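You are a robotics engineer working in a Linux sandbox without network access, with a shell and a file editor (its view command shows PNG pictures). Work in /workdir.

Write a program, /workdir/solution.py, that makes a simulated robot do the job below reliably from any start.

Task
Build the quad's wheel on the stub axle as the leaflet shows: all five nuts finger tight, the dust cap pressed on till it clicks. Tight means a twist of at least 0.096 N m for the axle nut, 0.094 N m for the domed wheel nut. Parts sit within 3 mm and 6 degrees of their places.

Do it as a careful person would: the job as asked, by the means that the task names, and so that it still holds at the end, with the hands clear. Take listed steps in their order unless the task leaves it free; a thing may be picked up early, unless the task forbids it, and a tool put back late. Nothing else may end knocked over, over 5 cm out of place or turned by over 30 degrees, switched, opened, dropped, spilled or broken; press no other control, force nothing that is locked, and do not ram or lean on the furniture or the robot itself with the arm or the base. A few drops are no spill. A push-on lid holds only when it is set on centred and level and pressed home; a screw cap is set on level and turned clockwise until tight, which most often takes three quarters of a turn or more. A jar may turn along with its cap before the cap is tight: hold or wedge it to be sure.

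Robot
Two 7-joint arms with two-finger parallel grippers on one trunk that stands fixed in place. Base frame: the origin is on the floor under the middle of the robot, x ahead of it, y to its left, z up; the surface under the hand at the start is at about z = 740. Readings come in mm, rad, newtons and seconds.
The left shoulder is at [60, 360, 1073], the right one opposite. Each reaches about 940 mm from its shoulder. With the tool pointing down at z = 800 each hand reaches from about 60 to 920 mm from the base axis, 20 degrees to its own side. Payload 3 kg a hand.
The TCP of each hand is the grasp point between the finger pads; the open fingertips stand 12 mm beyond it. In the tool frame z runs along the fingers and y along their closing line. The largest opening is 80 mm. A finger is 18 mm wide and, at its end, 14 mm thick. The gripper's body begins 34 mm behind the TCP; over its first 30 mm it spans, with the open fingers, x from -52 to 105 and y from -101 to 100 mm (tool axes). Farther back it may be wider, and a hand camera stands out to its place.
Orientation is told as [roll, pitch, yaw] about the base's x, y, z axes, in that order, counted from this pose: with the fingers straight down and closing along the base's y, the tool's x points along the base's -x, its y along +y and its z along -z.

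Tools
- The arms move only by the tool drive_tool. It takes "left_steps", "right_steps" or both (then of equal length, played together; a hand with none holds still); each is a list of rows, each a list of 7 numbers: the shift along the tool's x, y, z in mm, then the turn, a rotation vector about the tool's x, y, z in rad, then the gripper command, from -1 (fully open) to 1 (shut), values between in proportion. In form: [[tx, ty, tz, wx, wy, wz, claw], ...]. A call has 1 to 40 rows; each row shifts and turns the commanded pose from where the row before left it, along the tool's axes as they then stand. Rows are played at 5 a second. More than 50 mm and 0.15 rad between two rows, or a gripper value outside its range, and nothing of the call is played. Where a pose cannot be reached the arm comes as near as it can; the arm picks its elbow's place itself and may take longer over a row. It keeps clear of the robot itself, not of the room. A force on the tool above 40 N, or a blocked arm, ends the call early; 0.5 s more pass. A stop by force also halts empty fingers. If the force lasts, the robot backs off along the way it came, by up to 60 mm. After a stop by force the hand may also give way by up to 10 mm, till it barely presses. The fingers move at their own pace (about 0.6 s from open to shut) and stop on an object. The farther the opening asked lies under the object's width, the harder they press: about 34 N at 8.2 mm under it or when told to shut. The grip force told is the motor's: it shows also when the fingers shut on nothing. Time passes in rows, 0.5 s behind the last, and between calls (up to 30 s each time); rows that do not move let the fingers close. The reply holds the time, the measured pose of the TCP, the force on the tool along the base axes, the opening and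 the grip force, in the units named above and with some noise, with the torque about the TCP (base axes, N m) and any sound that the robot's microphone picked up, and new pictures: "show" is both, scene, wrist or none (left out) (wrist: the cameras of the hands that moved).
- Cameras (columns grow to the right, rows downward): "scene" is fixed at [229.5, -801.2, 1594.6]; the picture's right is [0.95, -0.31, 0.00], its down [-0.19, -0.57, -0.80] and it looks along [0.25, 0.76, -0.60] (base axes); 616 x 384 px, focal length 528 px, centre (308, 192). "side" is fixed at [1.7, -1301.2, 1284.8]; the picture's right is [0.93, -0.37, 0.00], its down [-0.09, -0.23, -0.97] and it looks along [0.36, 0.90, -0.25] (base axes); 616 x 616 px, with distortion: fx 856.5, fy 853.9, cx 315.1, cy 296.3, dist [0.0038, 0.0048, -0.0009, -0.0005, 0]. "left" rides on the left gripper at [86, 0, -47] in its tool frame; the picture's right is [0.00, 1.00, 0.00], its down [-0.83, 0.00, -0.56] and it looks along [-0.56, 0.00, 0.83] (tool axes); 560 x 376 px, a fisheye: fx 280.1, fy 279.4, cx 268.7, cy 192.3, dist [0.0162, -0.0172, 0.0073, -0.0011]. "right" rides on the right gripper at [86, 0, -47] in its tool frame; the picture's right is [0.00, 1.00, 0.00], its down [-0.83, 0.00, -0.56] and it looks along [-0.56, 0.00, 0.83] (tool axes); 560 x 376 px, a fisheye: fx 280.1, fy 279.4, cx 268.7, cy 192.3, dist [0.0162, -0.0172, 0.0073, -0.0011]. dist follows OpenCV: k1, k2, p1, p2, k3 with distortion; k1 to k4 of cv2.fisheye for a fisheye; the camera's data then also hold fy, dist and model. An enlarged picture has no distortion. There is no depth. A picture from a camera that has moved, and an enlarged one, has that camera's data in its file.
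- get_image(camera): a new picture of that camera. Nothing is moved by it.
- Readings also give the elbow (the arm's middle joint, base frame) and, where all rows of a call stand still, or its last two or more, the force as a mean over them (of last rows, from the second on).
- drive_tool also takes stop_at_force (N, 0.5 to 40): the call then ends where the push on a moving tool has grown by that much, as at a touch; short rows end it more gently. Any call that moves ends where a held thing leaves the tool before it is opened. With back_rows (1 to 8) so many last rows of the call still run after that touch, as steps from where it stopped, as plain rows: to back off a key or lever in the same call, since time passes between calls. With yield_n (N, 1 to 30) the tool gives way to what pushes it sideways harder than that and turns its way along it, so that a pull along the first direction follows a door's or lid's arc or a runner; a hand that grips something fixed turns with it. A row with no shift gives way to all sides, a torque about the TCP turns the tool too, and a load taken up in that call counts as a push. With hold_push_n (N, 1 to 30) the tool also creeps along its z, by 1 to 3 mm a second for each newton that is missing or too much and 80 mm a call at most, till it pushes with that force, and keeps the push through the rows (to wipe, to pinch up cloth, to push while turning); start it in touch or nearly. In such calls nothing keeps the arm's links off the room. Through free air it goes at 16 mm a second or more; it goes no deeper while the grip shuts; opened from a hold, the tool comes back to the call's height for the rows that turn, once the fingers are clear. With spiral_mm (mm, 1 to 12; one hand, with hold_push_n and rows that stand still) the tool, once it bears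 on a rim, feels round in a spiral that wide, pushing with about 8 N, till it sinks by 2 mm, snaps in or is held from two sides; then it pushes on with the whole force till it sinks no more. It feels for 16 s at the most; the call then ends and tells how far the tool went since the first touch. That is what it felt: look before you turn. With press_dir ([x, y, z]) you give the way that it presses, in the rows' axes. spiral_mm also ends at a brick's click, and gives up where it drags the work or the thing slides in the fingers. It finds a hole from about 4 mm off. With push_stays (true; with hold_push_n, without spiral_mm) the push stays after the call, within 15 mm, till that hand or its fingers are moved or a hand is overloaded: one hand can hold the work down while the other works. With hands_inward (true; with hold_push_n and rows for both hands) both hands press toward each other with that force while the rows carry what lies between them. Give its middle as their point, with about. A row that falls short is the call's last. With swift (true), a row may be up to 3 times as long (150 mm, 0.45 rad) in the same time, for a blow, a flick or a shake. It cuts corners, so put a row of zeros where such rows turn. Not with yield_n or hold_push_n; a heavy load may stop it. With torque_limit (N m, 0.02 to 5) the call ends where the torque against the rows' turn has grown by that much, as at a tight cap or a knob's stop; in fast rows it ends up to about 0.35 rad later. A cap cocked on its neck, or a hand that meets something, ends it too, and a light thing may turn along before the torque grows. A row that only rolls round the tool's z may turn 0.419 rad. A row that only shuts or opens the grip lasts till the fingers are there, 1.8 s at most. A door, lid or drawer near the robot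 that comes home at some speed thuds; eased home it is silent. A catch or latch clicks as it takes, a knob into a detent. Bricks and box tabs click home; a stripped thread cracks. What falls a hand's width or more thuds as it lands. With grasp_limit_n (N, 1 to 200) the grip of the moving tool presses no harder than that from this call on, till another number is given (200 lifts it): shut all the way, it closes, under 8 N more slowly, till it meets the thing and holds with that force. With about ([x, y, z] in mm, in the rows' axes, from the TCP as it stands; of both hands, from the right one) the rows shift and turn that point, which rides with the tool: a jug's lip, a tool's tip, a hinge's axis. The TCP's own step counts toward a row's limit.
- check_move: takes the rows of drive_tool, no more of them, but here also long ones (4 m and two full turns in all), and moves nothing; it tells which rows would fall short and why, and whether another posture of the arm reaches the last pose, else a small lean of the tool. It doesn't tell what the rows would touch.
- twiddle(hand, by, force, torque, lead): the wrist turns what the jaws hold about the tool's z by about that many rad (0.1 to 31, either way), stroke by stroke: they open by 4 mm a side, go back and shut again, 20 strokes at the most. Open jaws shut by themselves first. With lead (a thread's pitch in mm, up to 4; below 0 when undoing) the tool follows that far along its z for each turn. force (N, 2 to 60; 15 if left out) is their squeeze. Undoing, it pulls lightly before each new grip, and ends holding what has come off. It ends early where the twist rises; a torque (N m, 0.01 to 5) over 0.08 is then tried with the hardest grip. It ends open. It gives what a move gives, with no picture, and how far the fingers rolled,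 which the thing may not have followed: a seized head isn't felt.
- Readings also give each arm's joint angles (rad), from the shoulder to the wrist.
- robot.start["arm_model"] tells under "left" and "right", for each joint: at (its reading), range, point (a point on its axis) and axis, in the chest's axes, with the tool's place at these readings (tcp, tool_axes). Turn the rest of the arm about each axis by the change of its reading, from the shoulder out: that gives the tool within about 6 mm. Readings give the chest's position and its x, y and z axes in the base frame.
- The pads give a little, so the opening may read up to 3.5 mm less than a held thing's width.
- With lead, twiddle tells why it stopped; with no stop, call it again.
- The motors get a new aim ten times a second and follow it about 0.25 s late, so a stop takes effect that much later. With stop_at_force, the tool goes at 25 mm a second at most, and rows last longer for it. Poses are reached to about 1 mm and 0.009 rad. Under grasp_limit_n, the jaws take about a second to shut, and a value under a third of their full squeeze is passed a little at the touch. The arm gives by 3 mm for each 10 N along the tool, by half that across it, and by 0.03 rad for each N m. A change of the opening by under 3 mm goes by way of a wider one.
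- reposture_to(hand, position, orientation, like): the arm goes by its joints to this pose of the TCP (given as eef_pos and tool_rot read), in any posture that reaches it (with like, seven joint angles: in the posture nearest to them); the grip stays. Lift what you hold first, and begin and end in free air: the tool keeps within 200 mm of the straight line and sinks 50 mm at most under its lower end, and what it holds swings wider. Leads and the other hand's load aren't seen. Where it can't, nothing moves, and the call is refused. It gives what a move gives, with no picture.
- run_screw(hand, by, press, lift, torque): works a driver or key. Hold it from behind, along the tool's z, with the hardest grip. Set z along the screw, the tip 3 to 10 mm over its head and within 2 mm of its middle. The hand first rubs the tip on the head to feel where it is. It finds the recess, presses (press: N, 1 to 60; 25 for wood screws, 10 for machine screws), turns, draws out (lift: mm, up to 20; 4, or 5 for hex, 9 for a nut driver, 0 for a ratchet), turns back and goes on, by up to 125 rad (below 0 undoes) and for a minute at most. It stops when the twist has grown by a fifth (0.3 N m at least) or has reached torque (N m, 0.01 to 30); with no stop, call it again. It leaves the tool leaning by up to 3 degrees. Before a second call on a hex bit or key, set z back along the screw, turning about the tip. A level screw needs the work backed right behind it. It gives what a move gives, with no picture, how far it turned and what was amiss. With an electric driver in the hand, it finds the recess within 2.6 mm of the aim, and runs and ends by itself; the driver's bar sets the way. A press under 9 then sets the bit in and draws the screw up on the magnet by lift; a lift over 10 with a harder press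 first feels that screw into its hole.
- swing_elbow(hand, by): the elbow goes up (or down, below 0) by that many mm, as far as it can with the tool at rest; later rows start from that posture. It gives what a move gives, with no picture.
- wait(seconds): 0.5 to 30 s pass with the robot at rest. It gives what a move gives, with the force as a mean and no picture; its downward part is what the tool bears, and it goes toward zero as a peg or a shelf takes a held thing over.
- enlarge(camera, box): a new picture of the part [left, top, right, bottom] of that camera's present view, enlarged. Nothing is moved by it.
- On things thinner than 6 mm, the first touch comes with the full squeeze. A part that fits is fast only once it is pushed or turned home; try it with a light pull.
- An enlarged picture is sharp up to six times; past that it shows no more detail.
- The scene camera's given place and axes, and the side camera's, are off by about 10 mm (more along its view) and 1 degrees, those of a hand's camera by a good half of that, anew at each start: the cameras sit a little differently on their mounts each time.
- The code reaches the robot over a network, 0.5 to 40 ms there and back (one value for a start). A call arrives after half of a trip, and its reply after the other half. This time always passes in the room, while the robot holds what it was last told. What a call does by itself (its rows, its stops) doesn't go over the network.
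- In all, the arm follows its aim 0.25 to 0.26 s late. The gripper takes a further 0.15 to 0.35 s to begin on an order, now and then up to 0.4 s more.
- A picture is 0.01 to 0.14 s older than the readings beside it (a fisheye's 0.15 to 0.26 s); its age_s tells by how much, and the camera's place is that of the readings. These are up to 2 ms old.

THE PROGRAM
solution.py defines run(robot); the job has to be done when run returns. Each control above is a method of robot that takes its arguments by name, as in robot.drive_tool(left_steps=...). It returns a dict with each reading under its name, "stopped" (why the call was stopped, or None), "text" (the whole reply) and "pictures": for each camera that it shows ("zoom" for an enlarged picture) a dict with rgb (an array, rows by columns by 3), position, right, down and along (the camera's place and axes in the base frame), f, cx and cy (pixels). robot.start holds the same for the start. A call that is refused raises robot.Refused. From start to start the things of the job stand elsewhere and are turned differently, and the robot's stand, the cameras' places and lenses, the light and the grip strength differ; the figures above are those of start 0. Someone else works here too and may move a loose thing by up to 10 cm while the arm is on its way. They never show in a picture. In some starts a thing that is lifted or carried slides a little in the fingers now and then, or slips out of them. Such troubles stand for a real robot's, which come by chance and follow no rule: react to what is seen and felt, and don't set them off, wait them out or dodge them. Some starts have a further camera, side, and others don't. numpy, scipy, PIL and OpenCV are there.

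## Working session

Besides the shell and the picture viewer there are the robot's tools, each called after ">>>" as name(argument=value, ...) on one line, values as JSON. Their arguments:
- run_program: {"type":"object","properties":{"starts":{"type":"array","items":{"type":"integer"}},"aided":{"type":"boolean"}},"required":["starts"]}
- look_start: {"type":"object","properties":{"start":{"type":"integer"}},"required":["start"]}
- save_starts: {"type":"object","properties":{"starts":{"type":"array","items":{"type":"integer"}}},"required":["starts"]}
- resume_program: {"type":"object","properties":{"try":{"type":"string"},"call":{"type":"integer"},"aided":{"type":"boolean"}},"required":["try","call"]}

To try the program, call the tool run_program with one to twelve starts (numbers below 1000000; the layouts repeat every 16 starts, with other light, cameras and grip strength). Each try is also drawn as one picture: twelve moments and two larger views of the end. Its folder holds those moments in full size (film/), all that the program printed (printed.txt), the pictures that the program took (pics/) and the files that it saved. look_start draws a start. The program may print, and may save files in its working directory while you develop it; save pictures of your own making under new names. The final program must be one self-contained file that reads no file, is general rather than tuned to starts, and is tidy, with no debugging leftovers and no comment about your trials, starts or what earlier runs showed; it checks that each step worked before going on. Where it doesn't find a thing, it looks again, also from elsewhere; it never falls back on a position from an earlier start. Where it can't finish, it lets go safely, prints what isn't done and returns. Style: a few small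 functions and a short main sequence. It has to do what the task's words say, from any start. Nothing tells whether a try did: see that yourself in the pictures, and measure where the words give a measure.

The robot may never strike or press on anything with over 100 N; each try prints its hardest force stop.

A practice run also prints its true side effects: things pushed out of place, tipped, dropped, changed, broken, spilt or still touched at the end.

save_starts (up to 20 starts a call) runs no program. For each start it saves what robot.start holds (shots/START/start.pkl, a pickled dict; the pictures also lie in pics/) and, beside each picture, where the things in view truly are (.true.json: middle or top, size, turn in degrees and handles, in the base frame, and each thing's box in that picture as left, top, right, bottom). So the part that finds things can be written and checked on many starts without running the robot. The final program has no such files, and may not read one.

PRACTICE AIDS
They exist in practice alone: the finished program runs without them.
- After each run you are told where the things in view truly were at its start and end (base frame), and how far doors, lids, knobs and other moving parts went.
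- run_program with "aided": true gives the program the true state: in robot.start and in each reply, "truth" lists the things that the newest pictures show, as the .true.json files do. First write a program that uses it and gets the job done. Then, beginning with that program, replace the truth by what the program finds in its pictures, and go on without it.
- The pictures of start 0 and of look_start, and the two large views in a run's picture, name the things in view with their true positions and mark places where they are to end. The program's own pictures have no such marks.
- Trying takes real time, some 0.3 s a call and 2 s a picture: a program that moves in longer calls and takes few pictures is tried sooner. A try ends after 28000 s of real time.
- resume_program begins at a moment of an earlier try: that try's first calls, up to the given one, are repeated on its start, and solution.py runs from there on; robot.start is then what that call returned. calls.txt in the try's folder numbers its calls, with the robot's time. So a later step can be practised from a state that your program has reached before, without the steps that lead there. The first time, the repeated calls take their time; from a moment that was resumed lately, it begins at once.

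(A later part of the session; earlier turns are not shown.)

View /workdir/my/m1.png

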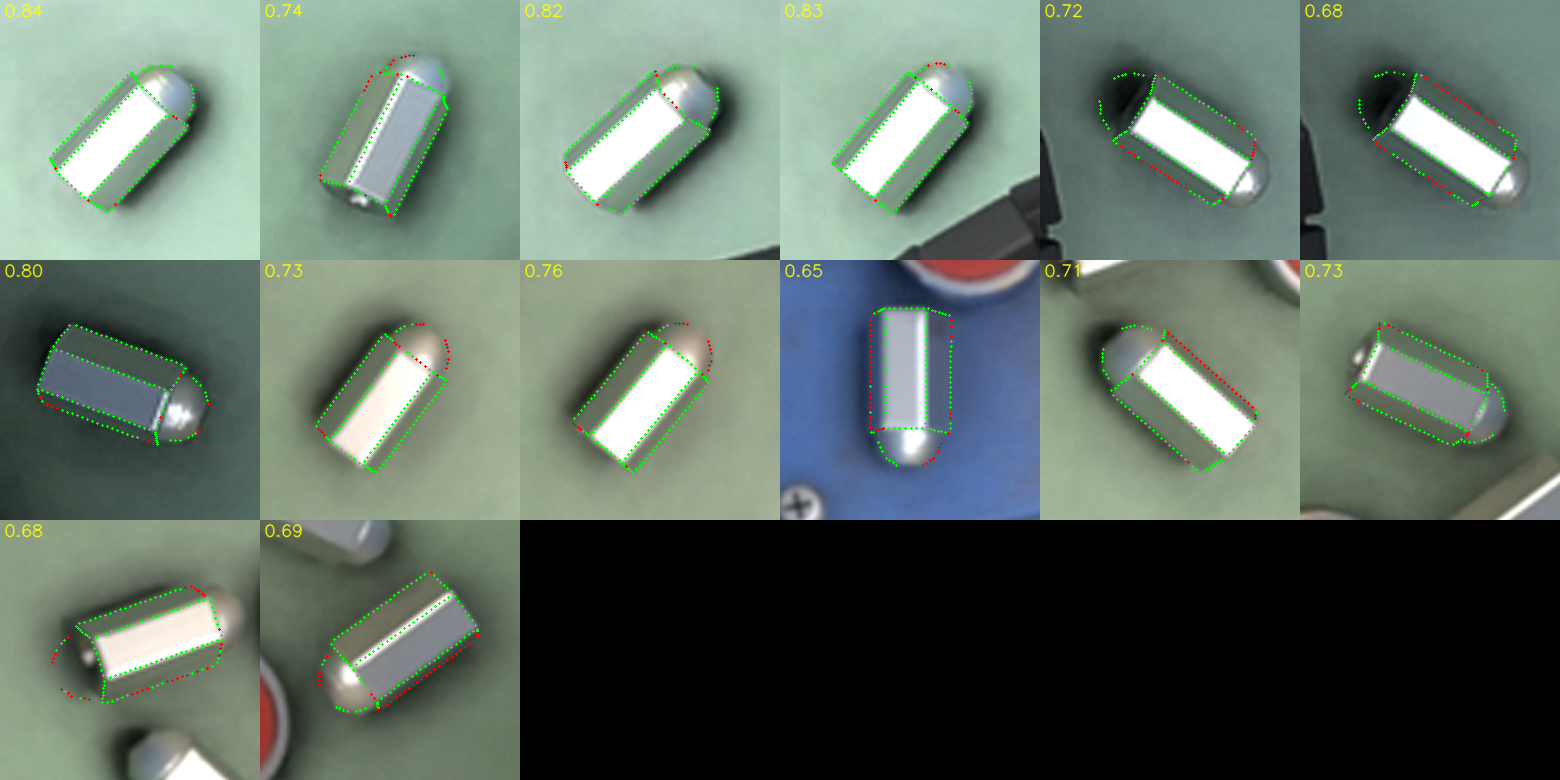

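```bash
cd /workdir && cat mk.sh && wc -l src/*.py my/dev.py && cat src/a_core.py
```

```text
cd /workdir; cat src/*.py my/dev.py $1 > solution.py; python3 -m pyflakes solution.py 2>/dev/null; python3 -c "import solution"
  230 src/a_core.py
  118 src/c_plate.py
  233 src/d_parts.py
  178 src/e_bench.py
  176 src/f_work.py
  278 src/g_build.py
   38 my/dev.py
 1251 total
"""Builds the quad's wheel on its stub axle, guided by the wrist cameras and the force readings.

Lengths are in mm, angles in rad, forces in N. Places are in the base frame.
"""
from contextlib import suppress
from dataclasses import dataclass, replace
from functools import lru_cache

import cv2
import numpy as np
from scipy import ndimage, signal
from scipy.optimize import least_squares
from scipy.spatial.transform import Rotation

UP = np.array([0.0, 0.0, 1.0])
DOWN = np.diag([-1.0, 1.0, -1.0])               # tool axes with the fingers straight down
UPPER_ARM, FOREARM = 326.6, 392.8
TIP = 12.0                                      # the fingertips beyond the TCP
LENS = np.array([86.0, 0.0, -47.0])             # the wrist camera's place, in tool axes
LENS_AXES = np.array([[0, 1, 0], [-0.8265, 0, -0.5629], [-0.5629, 0, 0.8265]]).T
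LENS_PITCH = 0.598                              # the angle between its view and the fingers


class Trouble(Exception):
    """A step did not work."""


def rot(vector):
    return cv2.Rodrigues(np.array(vector, float))[0]


def heading(angle):
    return np.array([np.cos(angle), np.sin(angle), 0.0])


def attitude(yaw, lean=(0, 0, 0)):
    """Tool axes for a turn about the vertical and then a lean (a level rotation vector)."""
    return rot(lean) @ rot(yaw * UP) @ DOWN


def lean_to(direction, angle):
    """The lean that swings the fingertips by `angle` toward the compass `direction`."""
    return angle * np.cross(heading(direction), UP)


def nearest(angle, to, period):
    return to + (angle - to + period / 2) % period - period / 2


def apart(a, b):
    return float(np.hypot(a[0] - b[0], a[1] - b[1]))


# ---------------------------------------------------------------- pictures and hands

class View:
    """An enlarged wrist picture with the pose it was taken from."""

    def __init__(self, picture, hand):
        self.rgb, self.f = picture["rgb"], picture["f"]
        self.centre = np.array([picture["cx"], picture["cy"]])
        axes = np.array([picture["right"], picture["down"], picture["along"]]).T
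        self.R = Rotation.from_matrix(axes @ LENS_AXES.T).as_matrix()
        self.tcp, self.width, self.error = hand.tcp, hand.width, hand.error
        self.table_shade, self.axle = hand.table_shade, None    # the axle is noted where it can hide a part
        self.soft = cv2.GaussianBlur(self.rgb.astype(np.float32), (0, 0), 1.0)
        self.log = cv2.GaussianBlur(np.log(self.rgb.astype(np.float32) + 25), (0, 0), 0.8)

    def pose(self):
        """The lens's place and axes, corrected by the calibrated mounting error."""
        R = rot([*self.error[6:] / 1000, 0]) @ self.R
        return self.tcp + R @ (LENS + self.error[:3]), R @ LENS_AXES @ rot(self.error[3:6] / 1000)

    def project(self, points):
        place, axes = self.pose()
        seen = (points - place) @ axes
        return self.centre + self.f * seen[..., :2] / np.maximum(seen[..., 2:], 1e-3)

    def holds(self, points):
        return (abs(self.project(points) - np.array(self.rgb.shape[1::-1]) / 2) < len(self.rgb) / 2 - 3).all(-1)

    def sample(self, image, points, outside=0):
        """The values of `image` at a two-dimensional array of points in the room."""
        pixel = np.clip(self.project(points), -9, 9999).astype(np.float32)
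        return cv2.remap(image, pixel[..., 0], pixel[..., 1], cv2.INTER_LINEAR, borderValue=[outside] * 4)


class Hand:
    def __init__(self, robot, side):
        self.robot, self.side, self.sign = robot, side, 1 if side == "left" else -1
        self.shoulder = np.add(robot.start["chest position"], robot.start["arm_model"][side]["point"][0])
        self.error = np.zeros(8)                # camera shift and turn, tilt of the pose readings
        self.table_shade = None                 # the table's colour in this hand's camera
        self.home = np.array([360.0, 420.0, 1090.0] if side == "left" else [330.0, -400.0, 1090.0])
        self.claw, self.load, self.heard = -1.0, None, ""
        self.read(robot.start)

    def read(self, reply):
        self.tcp = np.array(reply[self.side + "_eef_pos"], float)
        self.R = Rotation.from_euler("xyz", reply[self.side + "_tool_rot"]).as_matrix() @ DOWN
        self.force = np.array(reply[self.side + "_ft_force"])
        self.twist = reply[self.side + "_wrist_torque"][2]      # what resists a clockwise turn, in N m
        self.width, self.joints = reply[self.side + "_width"], np.array(reply[self.side + "_joint angles"])
        self.heard += str(reply.get("heard", ""))
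        swing = np.cross(-UP, self.R[:, 2])
        self.lean = swing / np.sinc(np.arccos(min(1.0, -self.R[2, 2])) / np.pi)
        level = rot(-self.lean) @ self.R @ DOWN
        wrist = self.bearing(self.tcp) + self.sign * self.joints[6]
        self.yaw = nearest(np.arctan2(level[1, 0], level[0, 0]), wrist, 2 * np.pi)
        return reply

    def bearing(self, place):
        return np.arctan2(place[1] - self.shoulder[1], place[0] - self.shoulder[0])

    def wrist(self, tcp, lean):
        """The wrist joint's place from the shoulder."""
        along = attitude(0, lean)[:, 2]
        flange = tcp - 207 * along - self.shoulder
        inward = (flange[:2] @ along[:2]) * along - flange * [1, 1, 0]
        return flange + 88 * inward / np.linalg.norm(inward)

    def reaches(self, tcp, yaw=None, lean=(0, 0, 0), spare=8):
        roll = 0 if yaw is None else self.sign * (yaw - self.bearing(tcp))
        return 250 < np.linalg.norm(self.wrist(tcp, lean)) < UPPER_ARM + FOREARM - spare and -3.4 < roll < 1.8

    def posture(self, tcp, yaw, lean, tuck):
        """Joint angles for a pose, with the elbow upright or tucked in by `tuck`."""
        wrist, bearing = self.wrist(tcp, lean), self.bearing(tcp)
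        bend = np.arccos(min(1, (wrist @ wrist - UPPER_ARM ** 2 - FOREARM ** 2) / (2 * UPPER_ARM * FOREARM)))
        upper = np.arctan2(wrist @ heading(bearing), wrist[2]) - np.angle(UPPER_ARM + FOREARM * np.exp(1j * bend))
        last = np.pi - np.dot(lean, lean_to(bearing, 1)) - upper - bend - 0.212
        upright = [-self.sign * bearing, upper - 0.255, 0, bend + 0.467, 0, last, self.sign * (yaw - bearing)]
        return upright + tuck * np.array([1, 0, -1, 0, 0.7, 0, -0.5])

    def drive(self, rows, **options):
        """Plays the rows; tells whether they were stopped."""
        for first in range(0, len(rows), 40):
            steps = [[*map(float, row), self.claw] for row in rows[first:first + 40]]
            stopped = self.read(self.robot.drive_tool(**{self.side + "_steps": steps}, **options))["stopped"]
            if self.load and abs(self.width - self.load.width) > 3:
                name, self.load = self.load.kind.name, None
                raise Trouble(f"the {name} slipped out of the fingers")
            if stopped:
                return True
        return False

    def move(self, tcp, yaw=None, lean=(0, 0, 0), step=40, rest=1, **options):
        """Goes straight to a pose; tells whether it was stopped."""
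        start = np.r_[self.tcp, self.yaw, self.lean]
        way = np.r_[tcp, self.yaw if yaw is None else yaw, lean] - start
        count = int(max(np.linalg.norm(way[:3]) / step, (abs(way[3]) + np.linalg.norm(way[4:])) / 0.14)) + 1
        rows, R = [], self.R
        for done in range(1, count + 1):
            pose = start + way * done / count
            after = attitude(pose[3], pose[4:])
            rows.append([*R.T @ way[:3] / count, *Rotation.from_matrix(R.T @ after).as_rotvec()])
            R = after
        return self.drive(rows + [[0] * 6] * rest, **options)

    def go(self, tcp, yaw=None, lean=(0, 0, 0), step=40, rest=1):
        """A move through free air. A fast one may outrun the joints, so it is tried again more slowly."""
        for pace in (step, step / 3):
            if not self.move(tcp, yaw, lean, pace, rest):
                return
            if np.linalg.norm(self.force) > 15:
                break
        raise Trouble(f"the {self.side} arm was stopped on its way")

    def rise(self, z, step=30):
        self.go([*self.tcp[:2], max(z, self.tcp[2])], lean=self.lean, step=step, rest=0)

    def lower(self, tcp, force, lean=(0, 0, 0), step=4):
        """Goes down to a place in short stages that keep it in line; tells whether a touch ended it."""
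        yaw = self.yaw
        return any(self.move([*(self.tcp[:2] + tcp[:2]) / 2, z], yaw, lean, step, rest=0, stop_at_force=force)
                   for z in np.arange(tcp[2], self.tcp[2] - 1, 14)[::-1])

    def roll(self, yaw, **options):
        """Rolls the upright hand quickly to a yaw; tells whether it was stopped."""
        count = int(abs(self.yaw - yaw) / 0.41) + 1
        return self.drive([[0, 0, 0, 0, 0, (self.yaw - yaw) / count]] * count, **options)

    def trim(self, tcp, yaw=None, lean=(0, 0, 0), within=0.45):
        """Nudges the hand until the readings show it at the pose."""
        yaw = self.yaw if yaw is None else yaw
        for _ in range(8):
            miss = tcp - self.tcp
            if max(np.hypot(*miss[:2]), abs(miss[2])) < within and abs(yaw - self.yaw) < 0.012:
                break
            self.move(self.tcp + 0.65 * miss, yaw, lean)

    def grip(self, width):
        self.claw, self.load = float(np.clip(1 - width / 40, -1, 1)), None
        self.drive([[0] * 6] * 2)

    def swing(self, tcp, yaw, lean=(0, 0, 0), tuck=0.0):
        """Moves the empty hand on high by its joints, which keeps the elbow from straying toward the wall."""
        angles = Rotation.from_matrix(attitude(yaw, lean) @ DOWN).as_euler("xyz")
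        try:
            reply = self.robot.reposture_to(hand=self.side, position=tcp.tolist(), orientation=angles.tolist(),
                                            like=self.posture(tcp, yaw, lean, tuck).tolist())
        except self.robot.Refused as refusal:
            NOTES.append(f"REFUSED {refusal} {tcp} {yaw} {lean}")  # dev
            return self.go(tcp, yaw, lean, step=25)
        if self.read(reply)["stopped"]:
            raise Trouble(f"the {self.side} arm was stopped on its way")

    def look(self, place, radius):
        """An enlarged picture of the surroundings of a place."""
        seen = ((place - self.tcp) @ self.R - LENS - self.error[:3]) @ LENS_AXES
        off = np.hypot(seen[0], seen[1])
        middle = (269, 192) + 280 * np.arctan2(off, seen[2]) * seen[:2] / max(off, 1e-6)
        half = int(np.clip(280 * np.arctan2(radius, np.linalg.norm(seen)), 45, 188))
        left, top = np.clip(middle - half, 0, (560 - 2 * half, 376 - 2 * half)).astype(int).tolist()
        reply = self.robot.enlarge(camera=self.side, box=[left, top, left + 2 * half, top + 2 * half])
        return View(reply["pictures"]["zoom"], self)

    def camera_pose(self, place, distance, turn, tilt):
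        """The pose that looks at a place, turned from the arm's bearing and leaning outward by `tilt`."""
        yaw, lean = self.bearing(place) + self.sign * turn, lean_to(self.bearing(place), tilt)
        return place - attitude(yaw, lean) @ (LENS + distance * LENS_AXES[:, 2]), yaw, lean

    def point_camera(self, place, distance, turn=0.0, tilt=0.0):
        """Goes to that pose if it is in reach; tells whether it is."""
        pose = self.camera_pose(place, distance, turn, tilt)
        if self.reaches(*pose, spare=15):
            self.swing(*pose)
            self.drive([[0] * 6] * 2)
        return self.reaches(*pose, spare=15)
```

```bash
cd /workdir && cat src/c_plate.py src/d_parts.py
```

```text
# ---------------------------------------------------------------- the axle's plate, and calibration on it

TABLE = 740.0                                   # the table's height, roughly
SCREW_TOP, AXLE_TIP = 13.3, 84.3                # above the table: the plate's screw heads, the axle's tip
CALIBRATION_POSES = [                           # distance, turn from the arm's bearing, lean outward
    (220, 1.4, 0.3), (230, 0.7, -0.45), (400, 0.5, 0.2), (215, 0, 0), (380, 0, 0.25), (400, -0.5, 0.2),
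    (230, -1.5, -0.3), (300, -2.2, 0.2), (220, -3.1, 0.5)]


def level_grid(middle, half, step):
    """Points of a level square round `middle`; rows run along x."""
    offsets = np.arange(-half, half + step / 2, step)
    x, y = np.meshgrid(offsets, offsets, indexing="ij")
    return middle + np.stack([x, y, 0 * x], -1)


def find_plate(hand, table):
    """Roughly where the blue square plate is: x, y, the table's height and its turn."""
    for x, y in ((620, 250), (520, 100), (720, 100), (520, 350)):
        middle = np.array([x, y, table + 12.0])
        hand.point_camera(middle, 340, 0, -0.4)
        grid = level_grid(middle, 300, 2)
        view = hand.look(middle, 400)
        red, green, blue = np.moveaxis(view.sample(view.log, grid), -1, 0)
        mask = ndimage.binary_opening((blue > green + 0.08) & (blue > red + 0.15), iterations=2)
        blobs, count = ndimage.label(ndimage.binary_fill_holes(mask))
        for blob in range(1, count + 1):
            centre, sides, turn = cv2.minAreaRect(grid[blobs == blob][:, :2].astype(np.float32))
            if 98 < min(sides) and max(sides) < 124 and 4 * np.sum(blobs == blob) > 0.6 * np.prod(sides):
                return np.array([*centre, table, np.radians(turn)])
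    raise Trouble("the axle's plate was not found")


def plate_screws(plate):
    corners = [heading(plate[3] + np.pi / 4 + k * np.pi / 2) for k in range(4)]
    return plate[:3] + SCREW_TOP * UP + 44 * np.sqrt(2) * np.array(corners)


def screw_pixel(view, screw, turn, search):
    """Where the picture shows the cross of a screw head near `screw`, and how well it matches."""
    step = 0.2
    along, across, _ = np.moveaxis(abs(level_grid(np.zeros(3), 3, step) @ rot(turn * UP)), -1, 0)
    slots = (np.minimum(along, across) < 0.5) & (np.maximum(along, across) < 2.6)
    cross = cv2.GaussianBlur(1 - slots.astype(np.float32), (0, 0), 1.2)
    patch = view.sample(view.rgb, level_grid(screw, search + 3, step)).astype(np.float32).sum(2)
    match = cv2.matchTemplate(patch, cross, cv2.TM_CCOEFF_NORMED)
    i, j = np.add(np.unravel_index(match[1:-1, 1:-1].argmax(), match[1:-1, 1:-1].shape), 1)
    peak = np.array([i + summit(*match[i - 1:i + 2, j]), j + summit(*match[i, j - 1:j + 2])])
    return view.project(screw + [*(peak * step - search), 0]), match[i, j]


def summit(before, top, after):
    """The offset of a parabola's peak from the middle one of three samples."""
    return np.clip(0.5 * (before - after) / (before - 2 * top + after - 1e-9), -1, 1)


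def table_shade(views):
    pixels = np.log(np.vstack([view.soft[::8, ::8].reshape(-1, 3) for view in views]) + 5)
    return np.median(pixels[2 * pixels[:, 1] > pixels[:, 0] + pixels[:, 2] + 0.2], 0)


def look_at_plate(hand, plate):
    """Pictures of the plate from many sides."""
    middle = plate[:3] + 30 * UP
    views = [hand.look(middle, 95) for pose in CALIBRATION_POSES if hand.point_camera(middle, *pose)]
    hand.table_shade = table_shade(views)
    return views


def calibrate(hand, views, plate, free=()):
    """Fits the camera's mounting error and the plate's `free` numbers to its screws; returns the plate's place."""
    start, free = np.r_[hand.error, plate], [*range(8), *(8 + i for i in free)]
    spread, fitted = np.array([6, 6, 6, 9, 9, 9, 2, 2, 10, 10, 10, 0.1])[free], start.copy()

    def misses(change):
        fitted[free] = start[free] + change * spread
        screws = plate_screws(fitted[8:])
        for view in views:
            view.error = fitted[:8]
        return np.concatenate([view.project(screws[k]) - pixel for view, k, pixel in seen] + [0.4 * change])

    change, seen = np.zeros(len(free)), []
    for search in (20, 8, 3):
        found = [(view, k, *screw_pixel(view, screw, fitted[11], search))
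                 for view in views for k, screw in enumerate(plate_screws(fitted[8:]))]
        seen = [(view, k, pixel) for view, k, pixel, match in found if match > 0.55]
        change = least_squares(misses, change, loss="cauchy", f_scale=search / 4).x
    close = np.sum(abs(misses(change)[:-len(free)]) < 1.5) / 2
    NOTES.append(f"CAL {hand.side} {fitted} {len(views)} {len(seen)} {close} {misses(change)[:-12].std():.2f}")  # dev
    if close < 7:
        raise Trouble(f"the {hand.side} camera could not be calibrated")
    hand.error = fitted[:8]
    return fitted[8:]


def feel_table(hand, plate):
    """The table's height, from a touch on the axle's tip."""
    tip = plate[:3] + (AXLE_TIP + TIP) * UP
    hand.grip(0)
    hand.swing(tip + 70 * UP, hand.bearing(tip))
    hand.go(tip + 7 * UP, step=20)
    if not hand.lower(tip - 7 * UP, 3, step=0.7):
        raise Trouble("the axle was not felt where it was seen")
    height = hand.tcp[2] - TIP - AXLE_TIP
    NOTES.append(f"TOUCH {height:.2f} {hand.force}")  # dev
    hand.rise(tip[2] + 80)
    return height


def locate_plate(hand):
    """The plate's place and turn; the hand's camera is calibrated on the way."""
    plate = find_plate(hand, TABLE)
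    views = look_at_plate(hand, plate)
    plate = calibrate(hand, views, plate, free=(0, 1, 2, 3))
    plate[2] = feel_table(hand, plate)
    return calibrate(hand, views, plate, free=(0, 1, 3))


# ---------------------------------------------------------------- the parts and how they look

STUD_CIRCLE = 33.0


def ring(radius, z, count=40, at=(0, 0), facing=0):
    """Edge points as rows of place, tangent and the side from which they show (zero: from all sides)."""
    angle = np.linspace(0, 2 * np.pi, count, endpoint=False)
    cos, sin, zero = np.cos(angle), np.sin(angle), 0 * angle
    return np.stack([at[0] + radius * cos, at[1] + radius * sin, zero + z, -sin, cos, zero,
                     facing * cos, facing * sin, zero], 1)


def four_rings(radius, z):
    return np.vstack([ring(radius, z, 16, STUD_CIRCLE * heading(k * np.pi / 2)) for k in range(4)])


def hexagon(across, z, facing=0):
    flats = np.repeat(ring(across / 2, z, 6, facing=facing), 7, axis=0)
    flats[:, :3] += flats[:, 3:6] * np.tile(np.linspace(-0.24, 0.24, 7) * across, 6)[:, None]
    return flats


def sides(start, end, x=0):
    """A straight edge between two points given as y and z, and its mirror image."""
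    ys, zs = np.linspace(start, end, round(apart(start, end)) + 2)[1:-1].T
    return np.array([(x, side * y, z, 0, side * (end[0] - start[0]), end[1] - start[1], 0, 0, 0)
                     for y, z in zip(ys, zs) for side in (-1, 1)])


@dataclass(eq=False)
class Kind:
    name: str
    count: int
    radius: float
    height: float
    edges: list
    colour: tuple                               # its name, and the radius and height where it shows
    width: float                                # the opening at which the fingers meet it
    tips: float                                 # the fingertips above its underside when it is held
    period: float = 0.0                         # the turn after which it looks the same (0: round)
    inside: bool = False                        # held by spreading the fingers in its bore
    becomes: "Kind" = None                      # of a fallen part: what a quarter turn makes of it

    def upright(self):
        return self.becomes.upright() if self.becomes else self


def on_its_side(kind, height, period, edges):
    """A part that lies with its underside toward y; the edges are given as if it stood."""
    edges = (np.vstack(edges).reshape(-1, 3)[:, [1, 2, 0]] * (1, -1, 1)).reshape(-1, 9)
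    edges[:, :3] += (0, kind.height / 2, height / 2)
    return Kind(kind.name, kind.count, np.hypot(kind.height, height) / 2, height, [edges], (kind.colour[0], 3, height),
                2 * kind.radius, max(2, height / 2 - 6), period, becomes=kind)


COLLAR = Kind("brass collar", 1, 11, 8, [ring(11, 7.4), ring(6.4, 7.4), ring(11, 0.1, facing=1)],
              ("brass", 8.7, 8), 22, 1.5)
BEARING = Kind("wheel bearing", 2, 16, 10,
               [ring(13.45, 9.75), ring(8.9, 9.75), ring(15.9, 9.7), ring(15.8, 0.2, facing=1)],
               ("red", 11.2, 9.8), 32, 5)
TUBE = Kind("distance tube", 1, 9, 20, [ring(8.95, 19.6), ring(6.45, 19.6), ring(8.9, 0.3, facing=1)],
            ("steel", 7.7, 20), 18, 6)
HUB = Kind("wheel hub", 1, 43, 53, [ring(42.7, 35, 60), ring(16.3, 44.5), ring(20.8, 44.5), four_rings(3, 53.1)],
           ("steel", 39, 35), 42, 36.5, np.pi / 2)
AXLE_NUT = Kind("axle nut", 1, 10.5, 10, [hexagon(17, 10), ring(5.33, 10), ring(10.45, 1.8, facing=1)],
                ("steel", 7, 10), 17, 5.5, np.pi / 3)
LOWER_RIM = Kind("lower rim half", 1, 64, 22,
                 [ring(21.45, 22.2), ring(50.8, 20.7, facing=1), four_rings(4.65, 22.2), ring(63.8, 0.2, facing=1)],
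                 ("red", 43, 22), 14, 17.5, np.pi / 2, True)
TYRE = Kind("tyre", 1, 109, 58, [ring(51.7, 45.4, 80), ring(51.7, 11.4, 80, facing=-1)],
            ("black", 80, 56), 75, 33, 0, True)
UPPER_RIM = Kind("upper rim half", 1, 64, 22, [ring(64, 22, 60), ring(49.45, 22), ring(21.2, 1), four_rings(4.5, 1.5)],
                 ("red", 57, 22), 68, 6, np.pi / 2, True)
DOMED_NUT = Kind("domed nut", 4, 7.5, 28, [ring(3, 28, 24), hexagon(13, 22, 1), hexagon(13, 0, 1)],
                 ("steel", 2, 28), 13, 16, np.pi / 3)
CAP = Kind("dust cap", 1, 16, 26, [ring(15.9, 21), ring(15.9, 0.3, facing=1)],
           ("black", 13, 24), 32, 12)
KINDS = [TYRE, LOWER_RIM, UPPER_RIM, HUB, BEARING, CAP, COLLAR, AXLE_NUT, TUBE, DOMED_NUT]

LYING_TUBE = on_its_side(TUBE, 18, np.pi, [ring(9, 0.2, facing=1), ring(9, 19.8, facing=1), sides((9, 0), (9, 20))])
LYING_NUT = on_its_side(DOMED_NUT, 13, 2 * np.pi, [
    hexagon(13, 0, 1), hexagon(13, 22, 1), sides((7.5, 0), (7.5, 22)), sides((3.75, 0), (3.75, 22), 6.5),
    sides((6.2, 23), (4.9, 26.2)), sides((4.9, 26.2), (2, 28.4))])
LYING_CAP = on_its_side(CAP, 32, 2 * np.pi, [ring(15.9, 0.3, facing=1), sides((15.9, 0), (15.9, 21)),
                                             sides((14, 23), (4, 26))])
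UPTURNED_CAP = replace(CAP, edges=[ring(15.9, 25.8), ring(12.9, 25.8), ring(15.9, 5, facing=1)], becomes=LYING_CAP)
LYING = [LYING_TUBE, LYING_NUT, LYING_CAP]


def placed(edges, pose):
    """Places, tangents and facings of edge points; a pose is the underside's middle, the turn and two tilts."""
    R = rot([pose[4], pose[5], 0]) @ rot(pose[3] * UP)
    return pose[:3] + edges[:, :3] @ R.T, edges[:, 3:6] @ R.T, edges[:, 6:] @ R.T


def showing(view, edges, pose):
    """Those edge points that face the camera and are not behind a finger or the axle."""
    places, _, facings = placed(edges, pose)
    rays = view.pose()[0] - places
    rays /= np.linalg.norm(rays, axis=1)[:, None]
    faces = (np.sum(facings * rays, 1) > 0.15) | ~facings.any(1)
    sight = places[:, None] + np.arange(0, 60.0)[:, None] * rays[:, None]
    x, y, z = np.moveaxis((sight - view.tcp) @ view.R, -1, 0)
    depth = abs(y) - view.width / 2
    hidden = (abs(x) < 10) & (z < TIP + 1) & (depth > -0.5) & (depth < 15 + 0.6 * np.clip(-z - 5, 0, 20))
    if view.axle is not None:
        x, y, z = np.moveaxis(sight - view.axle, -1, 0)
        hidden |= (np.hypot(x, y) < 5.2) & (z < AXLE_TIP)
    return edges[faces & ~hidden.any(1)]


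def nearby_edges(view, places, tangents, reach):
    """For each point the strongest edge within `reach` pixels: its pixel, its normal, and whether there is one."""
    pixels = view.project(places)
    normals = (view.project(places + 0.1 * tangents) - pixels)[:, ::-1] * (1, -1)
    normals /= np.linalg.norm(normals, axis=1)[:, None] + 1e-12
    offsets = np.arange(-reach - 1, reach + 1.01, 0.5)
    line = np.clip(pixels[:, None] + offsets[:, None] * normals[:, None], -9, 9999).astype(np.float32)
    profile = cv2.remap(view.log, line[..., 0], line[..., 1], cv2.INTER_LINEAR, borderMode=cv2.BORDER_REPLICATE)
    slope = np.linalg.norm(profile[:, 2:] - profile[:, :-2], axis=2)
    best, row = slope[:, 1:-1].argmax(1) + 1, np.arange(len(pixels))
    before, top, after = slope[row, best - 1], slope[row, best], slope[row, best + 1]
    found = (top >= np.maximum(before, after)) & (top > 0.03) & view.holds(places)
    return pixels + (offsets[best + 1] + 0.5 * summit(before, top, after))[:, None] * normals, normals, found


def edge_misses(view, kind, pose, free, reach):
    """Pixels from the part's edges to the picture's, their slopes by the `free` numbers, and the edges sought."""
    edges = showing(view, np.vstack(kind.edges), pose)
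    span = max(1.5, round(reach * view.f / np.linalg.norm(pose[:3] - view.pose()[0])))
    if len(edges) < 10:
        return np.zeros(0), np.zeros((0, len(free))), 10
    pixels, normals, found = nearby_edges(view, *placed(edges, pose)[:2], span)
    now, *nudged = [np.sum((view.project(placed(edges, pose + nudge)[0]) - pixels) * normals, 1)[found] / span
                    for nudge in [0, *1e-3 * np.eye(6)[free]]]
    return now, (nudged - now).T * 1e3, len(edges)


def fit(views, kind, pose, free=(0, 1, 3), reach=2.0):
    """Adjusts the `free` numbers of a pose to the pictures' edges; returns it with the share of edges found."""
    pose, free = np.array(pose, float), [i for i in free if i != 3 or kind.period]
    for span in (reach, reach / 2, 0.6, 0.4, 0.3):
        misses, slopes, sought = zip(*(edge_misses(view, kind, pose, free, span) for view in views))
        misses, slopes, change = np.concatenate(misses), np.vstack(slopes), np.zeros(len(free))
        for _ in range(8):
            weighted = slopes.T / (1 + (4 * (misses + slopes @ change)) ** 2)
            change = -np.linalg.solve(weighted @ slopes + 0.003 * np.eye(len(free)), weighted @ misses)
        pose[free] += change
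    return pose, len(misses) / sum(sought)


def colours(view, points):
    """For each colour, at which of a two-dimensional array of points the picture shows it."""
    shade = np.log(view.sample(view.soft, points) + 5) - view.table_shade
    red, green, blue = np.moveaxis(shade, -1, 0)
    bright = shade.mean(-1)
    found = dict(table=np.linalg.norm(shade - bright[..., None], axis=-1) < 0.085, red=red - green > 0.6,
                 brass=(green - blue > 0.2) & (red - green < 0.6) & (red > green),
                 tape=(green - blue > 0.35) & (red - green < 0.5), plate=blue - green > 0.3)
    found["black"] = (bright < -0.45) & ~(found["table"] | found["red"] | found["brass"])
    found["steel"] = ~(found["red"] | found["brass"])
    return {name: where & view.holds(points) for name, where in found.items()}


def stands_alone(view, kind, place):
    """Whether the part's colour shows at a place, with bare table or plate round it."""
    colour, radius, z = kind.colour
    around = colours(view, place + ring(kind.radius + 10, 0)[None, :, :3])
    return (colours(view, place + ring(radius, z)[None, :, :3])[colour].mean() > 0.55
            and np.mean(around["table"] | around["tape"] | around["plate"]) > 0.3)


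def edge_field(view, grid):
    """The picture's edges on a grid as complex numbers: up to 1 in size, with twice their normal's angle."""
    flat = view.sample(view.log, grid)
    field = np.sum((cv2.Scharr(flat, -1, 0, 1) + 1j * cv2.Scharr(flat, -1, 1, 0)) ** 2, 2) / 32 ** 2
    return field / (abs(field) + 0.04 ** 2)


def ring_scores(view, kind, grid, step):
    """How well the picture's edges run like the rings of the part, if it stands at each point of a grid."""
    x, y, _ = np.moveaxis(level_grid(np.zeros(3), (kind.radius // step + 2) * step, step), -1, 0)
    scores = []
    for edges in kind.edges:
        if np.ptp(np.hypot(*edges[:, :2].T)) < 2 and edges[0, 2] > kind.height / 2:
            band = np.exp(-((np.hypot(x, y) - np.hypot(*edges[:, :2].T).mean()) / step) ** 2)
            kernel = band / band.sum() * np.exp(-2j * np.arctan2(y, x))
            scores.append(signal.fftconvolve(edge_field(view, grid + edges[0, 2] * UP), kernel, "same").real)
    return np.mean(scores, 0)


def outline_scores(view, kind, grid, step, turns):
    """How well they run like the edges of the part, if it lies at each point of the grid; a map for each turn."""
    edges = np.array([edge for edge in kind.edges[0] if edge[2] > 0.4 * kind.height])
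    heights, level = np.unique(np.round(edges[:, 2] / 2) * 2, return_inverse=True)
    fields = np.array([ndimage.gaussian_filter(edge_field(view, grid + z * UP), 0.6) for z in heights], "complex64")
    seen = colours(view, grid + kind.height * UP)
    i, j = np.nonzero(ndimage.binary_erosion(seen[kind.colour[0]] & ~seen["table"] & ~seen["plate"], iterations=2))
    scores = np.zeros((len(turns), *grid.shape[:2]))
    for score, turn in zip(scores, turns):
        places, tangents, _ = placed(edges, np.array([0, 0, 0, turn, 0, 0]))
        di, dj, _ = np.round(places / step).astype(int).T
        wanted = -np.exp(-2j * np.arctan2(tangents[:, 1], tangents[:, 0])).astype("complex64")
        cells = (i * len(grid) + j)[:, None] + (level * len(grid) + di) * len(grid) + dj
        score[i, j] = (fields.take(cells, mode="wrap") @ wanted).real / len(edges)
    return scores


def best_fit(views, kind, place, **options):
    """The best level fit near a place, over all turns of the part."""
    turns = np.arange(0, kind.period, 2.5 / min(kind.radius, STUD_CIRCLE)) if kind.period else [0]
    return max((fit(views, kind, [*place, turn, 0, 0], **options) for turn in turns), key=lambda found: found[1])


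def sightings(view, kind, middle, half):
    """Poses and scores of what looks like this kind of part, resting within `half` of `middle` and at its height."""
    step, turns, found = max(0.8, kind.radius / 50), np.arange(0, kind.period, np.pi / 24), []
    grid = level_grid(middle, half + kind.radius + 2 * step, step)
    maps = outline_scores(view, kind, grid, step, turns) if kind in LYING else ring_scores(view, kind, grid, step)[None]
    score = maps.max(0)
    peaks = (score == ndimage.maximum_filter(score, 7)) & (score > 0.25) & (abs(grid - middle).max(2) <= half)
    for i, j in np.argwhere(peaks)[np.argsort(-score[peaks])]:
        if all(apart(grid[i, j], pose) > kind.radius / 2 for pose, _ in found) and stands_alone(view, kind, grid[i, j]):
            pose, share = (fit([view], kind, [*grid[i, j], turns[maps[:, i, j].argmax()], 0, 0], reach=1.5)
                           if kind in LYING else best_fit([view], kind, grid[i, j], reach=1.5))
            found.append((pose, (score[i, j] + 2 * share) / 3))
            DBG.append((score[i, j], share))  # dev
            if len(found) > 2 * kind.count + 2:
                break
    return found
DBG = []  # dev
```

```bash
cd /workdir && cat src/e_bench.py
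```

```text
# ---------------------------------------------------------------- the bench: what lies where, and where a hand fits

CELL = 3.0                                      # the grain of the bench's map
BARE_AXLE, WITH_HUB, WITH_RIM, WITH_TYRE = (14, 84), (43, 84), (64, 84), (109, 95)     # radius and height
LEANS = (0, 0.12, -0.12, 0.25, -0.25, 0.38, -0.38, 0.5, -0.5, 0.6, -0.6)


@dataclass(eq=False)
class Part:
    kind: Kind
    pose: np.ndarray


@dataclass
class Load:
    """A part in a hand."""
    kind: Kind
    offset: np.ndarray                          # its underside's middle, in tool axes
    turn: float                                 # its turn less the hand's
    width: float
    origin: np.ndarray                          # its pose before it was taken


@dataclass
class Grasp:
    hand: Hand
    tcp: np.ndarray
    yaw: float
    lean: np.ndarray
    width: float                                # the opening at which the fingers meet the part
    gap: float = 0.0                            # to the nearest thing in the way
    worth: float = 0.0

    def moved(self, pose, to):
        """The same grasp on the part at another pose."""
        turn = rot((to[3] - pose[3]) * UP)
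        return Grasp(self.hand, to[:3] + turn @ (self.tcp - pose[:3]), self.yaw + to[3] - pose[3],
                     turn @ self.lean, self.width)


def opening(kind, width):
    """How far the fingers are open on their way to a part."""
    return max(0, width - 14) if kind.inside else width + 12


@lru_cache
def hand_outline(*widths):
    """Points on the gripper's body, the camera, the wrist and the fingers at these openings, in tool axes."""
    def block(xs, ys, zs):
        return [(x, y, z) for x in xs for y in ys for z in zs]

    def pair(*ys):
        return [side * (width / 2 + y) for y in ys for side in (-1, 1) for width in widths]

    palm = np.linspace(-101, 101, 21)
    body = (block((-19, 19), palm, (-34,)) + block((-28, 28), palm[::4], (-110,))
            + block((-52, -30), (-17, 0, 17), (-47, -84)) + block((96,), (-13, 13), (-49,))
            + block((77, 110), (-13, 13), (-66,)) + [*ring(46, -113, 12)[:, :3], *ring(60, -200, 12)[:, :3]])
    fingers = (block((-9, 0, 9), pair(0, 7, 14), (TIP, 4, -5)) + block((-10, 10), pair(10, 21), (-15,))
               + block((-10, 10), pair(27), (-25,)))
    return np.array(body), np.array(fingers)


def studs(pose):
    return [pose[:3] + STUD_CIRCLE * heading(pose[3] + k * np.pi / 2) for k in range(4)]


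class Bench:
    def __init__(self, left, right, plate):
        self.left, self.right, self.plate, self.axle = left, right, plate, plate[:3]
        self.due = {kind: kind.count for kind in KINDS}     # how many are still to be fitted
        self.parts = []                                     # the loose ones
        self.wheel, self.hub = BARE_AXLE, None              # what stands on the plate, and the hub's pose there
        self.surveys = 0
        self.grid = level_grid(self.axle + [30, -90, 0], 540, CELL)

    def missing(self, kind):
        return self.due[kind] - sum(part.kind is kind for part in self.parts)

    def take_stock(self, views):
        """Lists the loose parts that the views show, the best matches first; bare steel is the least telling."""
        found = [(score + 0.1 * (kind.colour[0] != "steel"), Part(kind, pose))
                 for kind in KINDS if self.due[kind] for wide, tile, middle in views
                 for pose, score in sightings(wide if kind.radius > 40 else tile, kind, middle, 135) if score > 0.66]
        self.parts = []
        for score, part in sorted(found, key=lambda match: -match[0]):
            kind, pose = part.kind, part.pose
            on_plate = abs((pose[:3] - self.axle) @ rot(self.plate[3] * UP)).max() < 54 + kind.radius / 2
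            taken = any(apart(pose, other.pose) < kind.radius + other.kind.radius - 4 for other in self.parts)
            if self.missing(kind) and not (on_plate or taken or apart(pose, self.axle) < self.wheel[0]):
                self.parts.append(part)

    def map_floor(self, views):
        """Notes how far each spot is from low and from tall foreign things, and from the bare table's end."""
        bare = np.zeros(self.grid.shape[:2], bool)
        for wide, _, _ in views:
            seen = colours(wide, self.grid)
            bare |= seen["table"] | ndimage.binary_dilation(ndimage.binary_opening(seen["tape"], np.ones((17, 1))))
        for place, radius in [(self.axle, max(76, self.wheel[0]))] + [(p.pose, p.kind.radius) for p in self.parts]:
            bare |= np.linalg.norm(self.grid[..., :2] - place[:2], axis=2) < radius + 8
        bare = areas(ndimage.binary_opening(~ndimage.binary_opening(~bare, np.ones((3, 3))), np.ones((4, 4)))) > 8000
        things = ~bare & ~((np.cumsum(bare, 0) == 0) & (bare.sum(0) > 30))      # before the table is free air
        tall = areas(things) > 1200
        self.from_tall, self.from_low, self.from_edge = (
            ndimage.distance_transform_edt(~where, CELL) for where in (tall, things & ~tall, ~bare))

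    def lookup(self, distances, points):
        cells = (points[..., :2] - self.grid[0, 0, :2]) / CELL
        return ndimage.map_coordinates(distances, np.moveaxis(cells, -1, 0), order=1, mode="nearest")

    def posts(self, without=(), wheel=None):
        """The known things as upright cylinders: x, y, radius, height."""
        posts = [(*self.axle[:2], *(wheel or self.wheel)), (*self.axle[:2], 60, 13)]
        posts += [(*screw[:2], 14, 14) for screw in plate_screws(self.plate)]
        return posts + [(*p.pose[:2], p.kind.radius, p.kind.height) for p in self.parts if p not in without]

    def gaps(self, points, posts):
        """How far points are from everything but the table top."""
        x, y, radius, top = np.array(posts).T
        z = points[..., 2] - self.axle[2]
        level = np.hypot(points[..., :1] - x, points[..., 1:2] - y) - radius
        return np.min([np.maximum(level, z[..., None] - top).min(-1),
                       self.lookup(self.from_tall, points) + np.maximum(0, z - 140),
                       np.maximum(self.lookup(self.from_low, points), z - 25)], 0)

    def room(self, grasp, kind, posts):
        """The hand's least distance from anything in this grasp; none if it is out of reach."""
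        if not grasp.hand.reaches(grasp.tcp, grasp.yaw, grasp.lean):
            return -np.inf
        R = attitude(grasp.yaw, grasp.lean)
        body, fingers = (grasp.tcp + points @ R.T for points in hand_outline(opening(kind, grasp.width), grasp.width))
        return min(self.gaps(np.vstack([body, fingers]), posts).min(), body[:, 2].min() - self.axle[2] - 5)

    def grasp(self, hand, kind, pose, posts, leans=(0,)):
        """The roomiest way for this hand to take a part at a pose, leaning and turning as little as it can."""
        bearing, choices = hand.bearing(pose), []
        for yaw in nearest(pose[3], bearing, np.pi / 36) + np.arange(-40, 41) * np.pi / 36:
            squared = kind.period and kind is not LOWER_RIM     # fingers on the flats, or between the studs
            askew = abs(nearest(yaw - pose[3] - kind.period / 2, 0, kind.period)) if squared else 0
            for tilt in leans if askew < 0.28 else ():
                by_studs = kind is HUB and tilt != 0            # the boss is too low for leaning fingers
                ahead = np.clip(11 * tilt, -5, 5) - by_studs * np.sign(tilt) * STUD_CIRCLE / np.sqrt(2)
                low = min(kind.tips, max(3, kind.height - (14 if kind.inside else 8))) if tilt else kind.tips
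                tips, lean = pose[:3] + ahead * heading(yaw) + (low + 9 * abs(np.sin(tilt))) * UP, lean_to(yaw, tilt)
                tcp = tips - TIP * attitude(yaw, lean)[:, 2]
                grasp = Grasp(hand, tcp, yaw, lean, 54.7 if by_studs else kind.width)
                grasp.gap = self.room(grasp, kind, posts)
                effort = abs(tilt) * (8 + 15 * abs(np.sin(yaw - bearing))) + 0.6 * abs(yaw - bearing + 0.3 * hand.sign)
                grasp.worth = 4 * min(grasp.gap, 5) + min(grasp.gap, 12) - effort - 15 * askew
                choices.append(grasp)
        return max(choices, key=lambda choice: choice.worth)

    def wheel_by(self, kind):
        """The most that can stand on the plate when it is this kind's turn."""
        late = kind in (UPPER_RIM, DOMED_NUT, CAP)
        return max(self.wheel, WITH_TYRE if late else WITH_RIM if kind is TYRE else WITH_HUB)

    def free_spot(self, part, grasp):
        """A pose where this grasp can set the part down, and the left hand take it upright when its turn comes."""
        kind, spots = part.kind, self.grid[::3, ::3].reshape(-1, 3)
        posts = self.posts([part], self.wheel_by(kind))
        clear = np.minimum(self.gaps(spots, posts), self.lookup(self.from_edge, spots) - 15) - kind.radius
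        worth = np.minimum(clear, 15 if kind.inside else 45) - 0.03 * np.linalg.norm(spots - part.pose[:3], axis=1)
        for spot in spots[clear > 5][np.argsort(-worth[clear > 5])]:
            turn = grasp.hand.bearing(spot) - grasp.hand.bearing(part.pose)
            pose = np.r_[spot, part.pose[3] + turn, 0, 0]
            if (self.left.reaches(spot + kind.tips * UP, spare=25) and apart(spot, part.pose) > 40
                    and self.room(grasp.moved(part.pose, pose), kind, self.posts([part])) > 6
                    and self.grasp(self.left, kind, pose, posts).gap > 9):
                return pose
        raise Trouble(f"there is no free spot for the {kind.name}")


def areas(mask):
    """For each cell of a map, the area of the patch that it belongs to."""
    patches, _ = ndimage.label(mask)
    return np.bincount(patches.ravel())[patches] * mask * CELL ** 2
```

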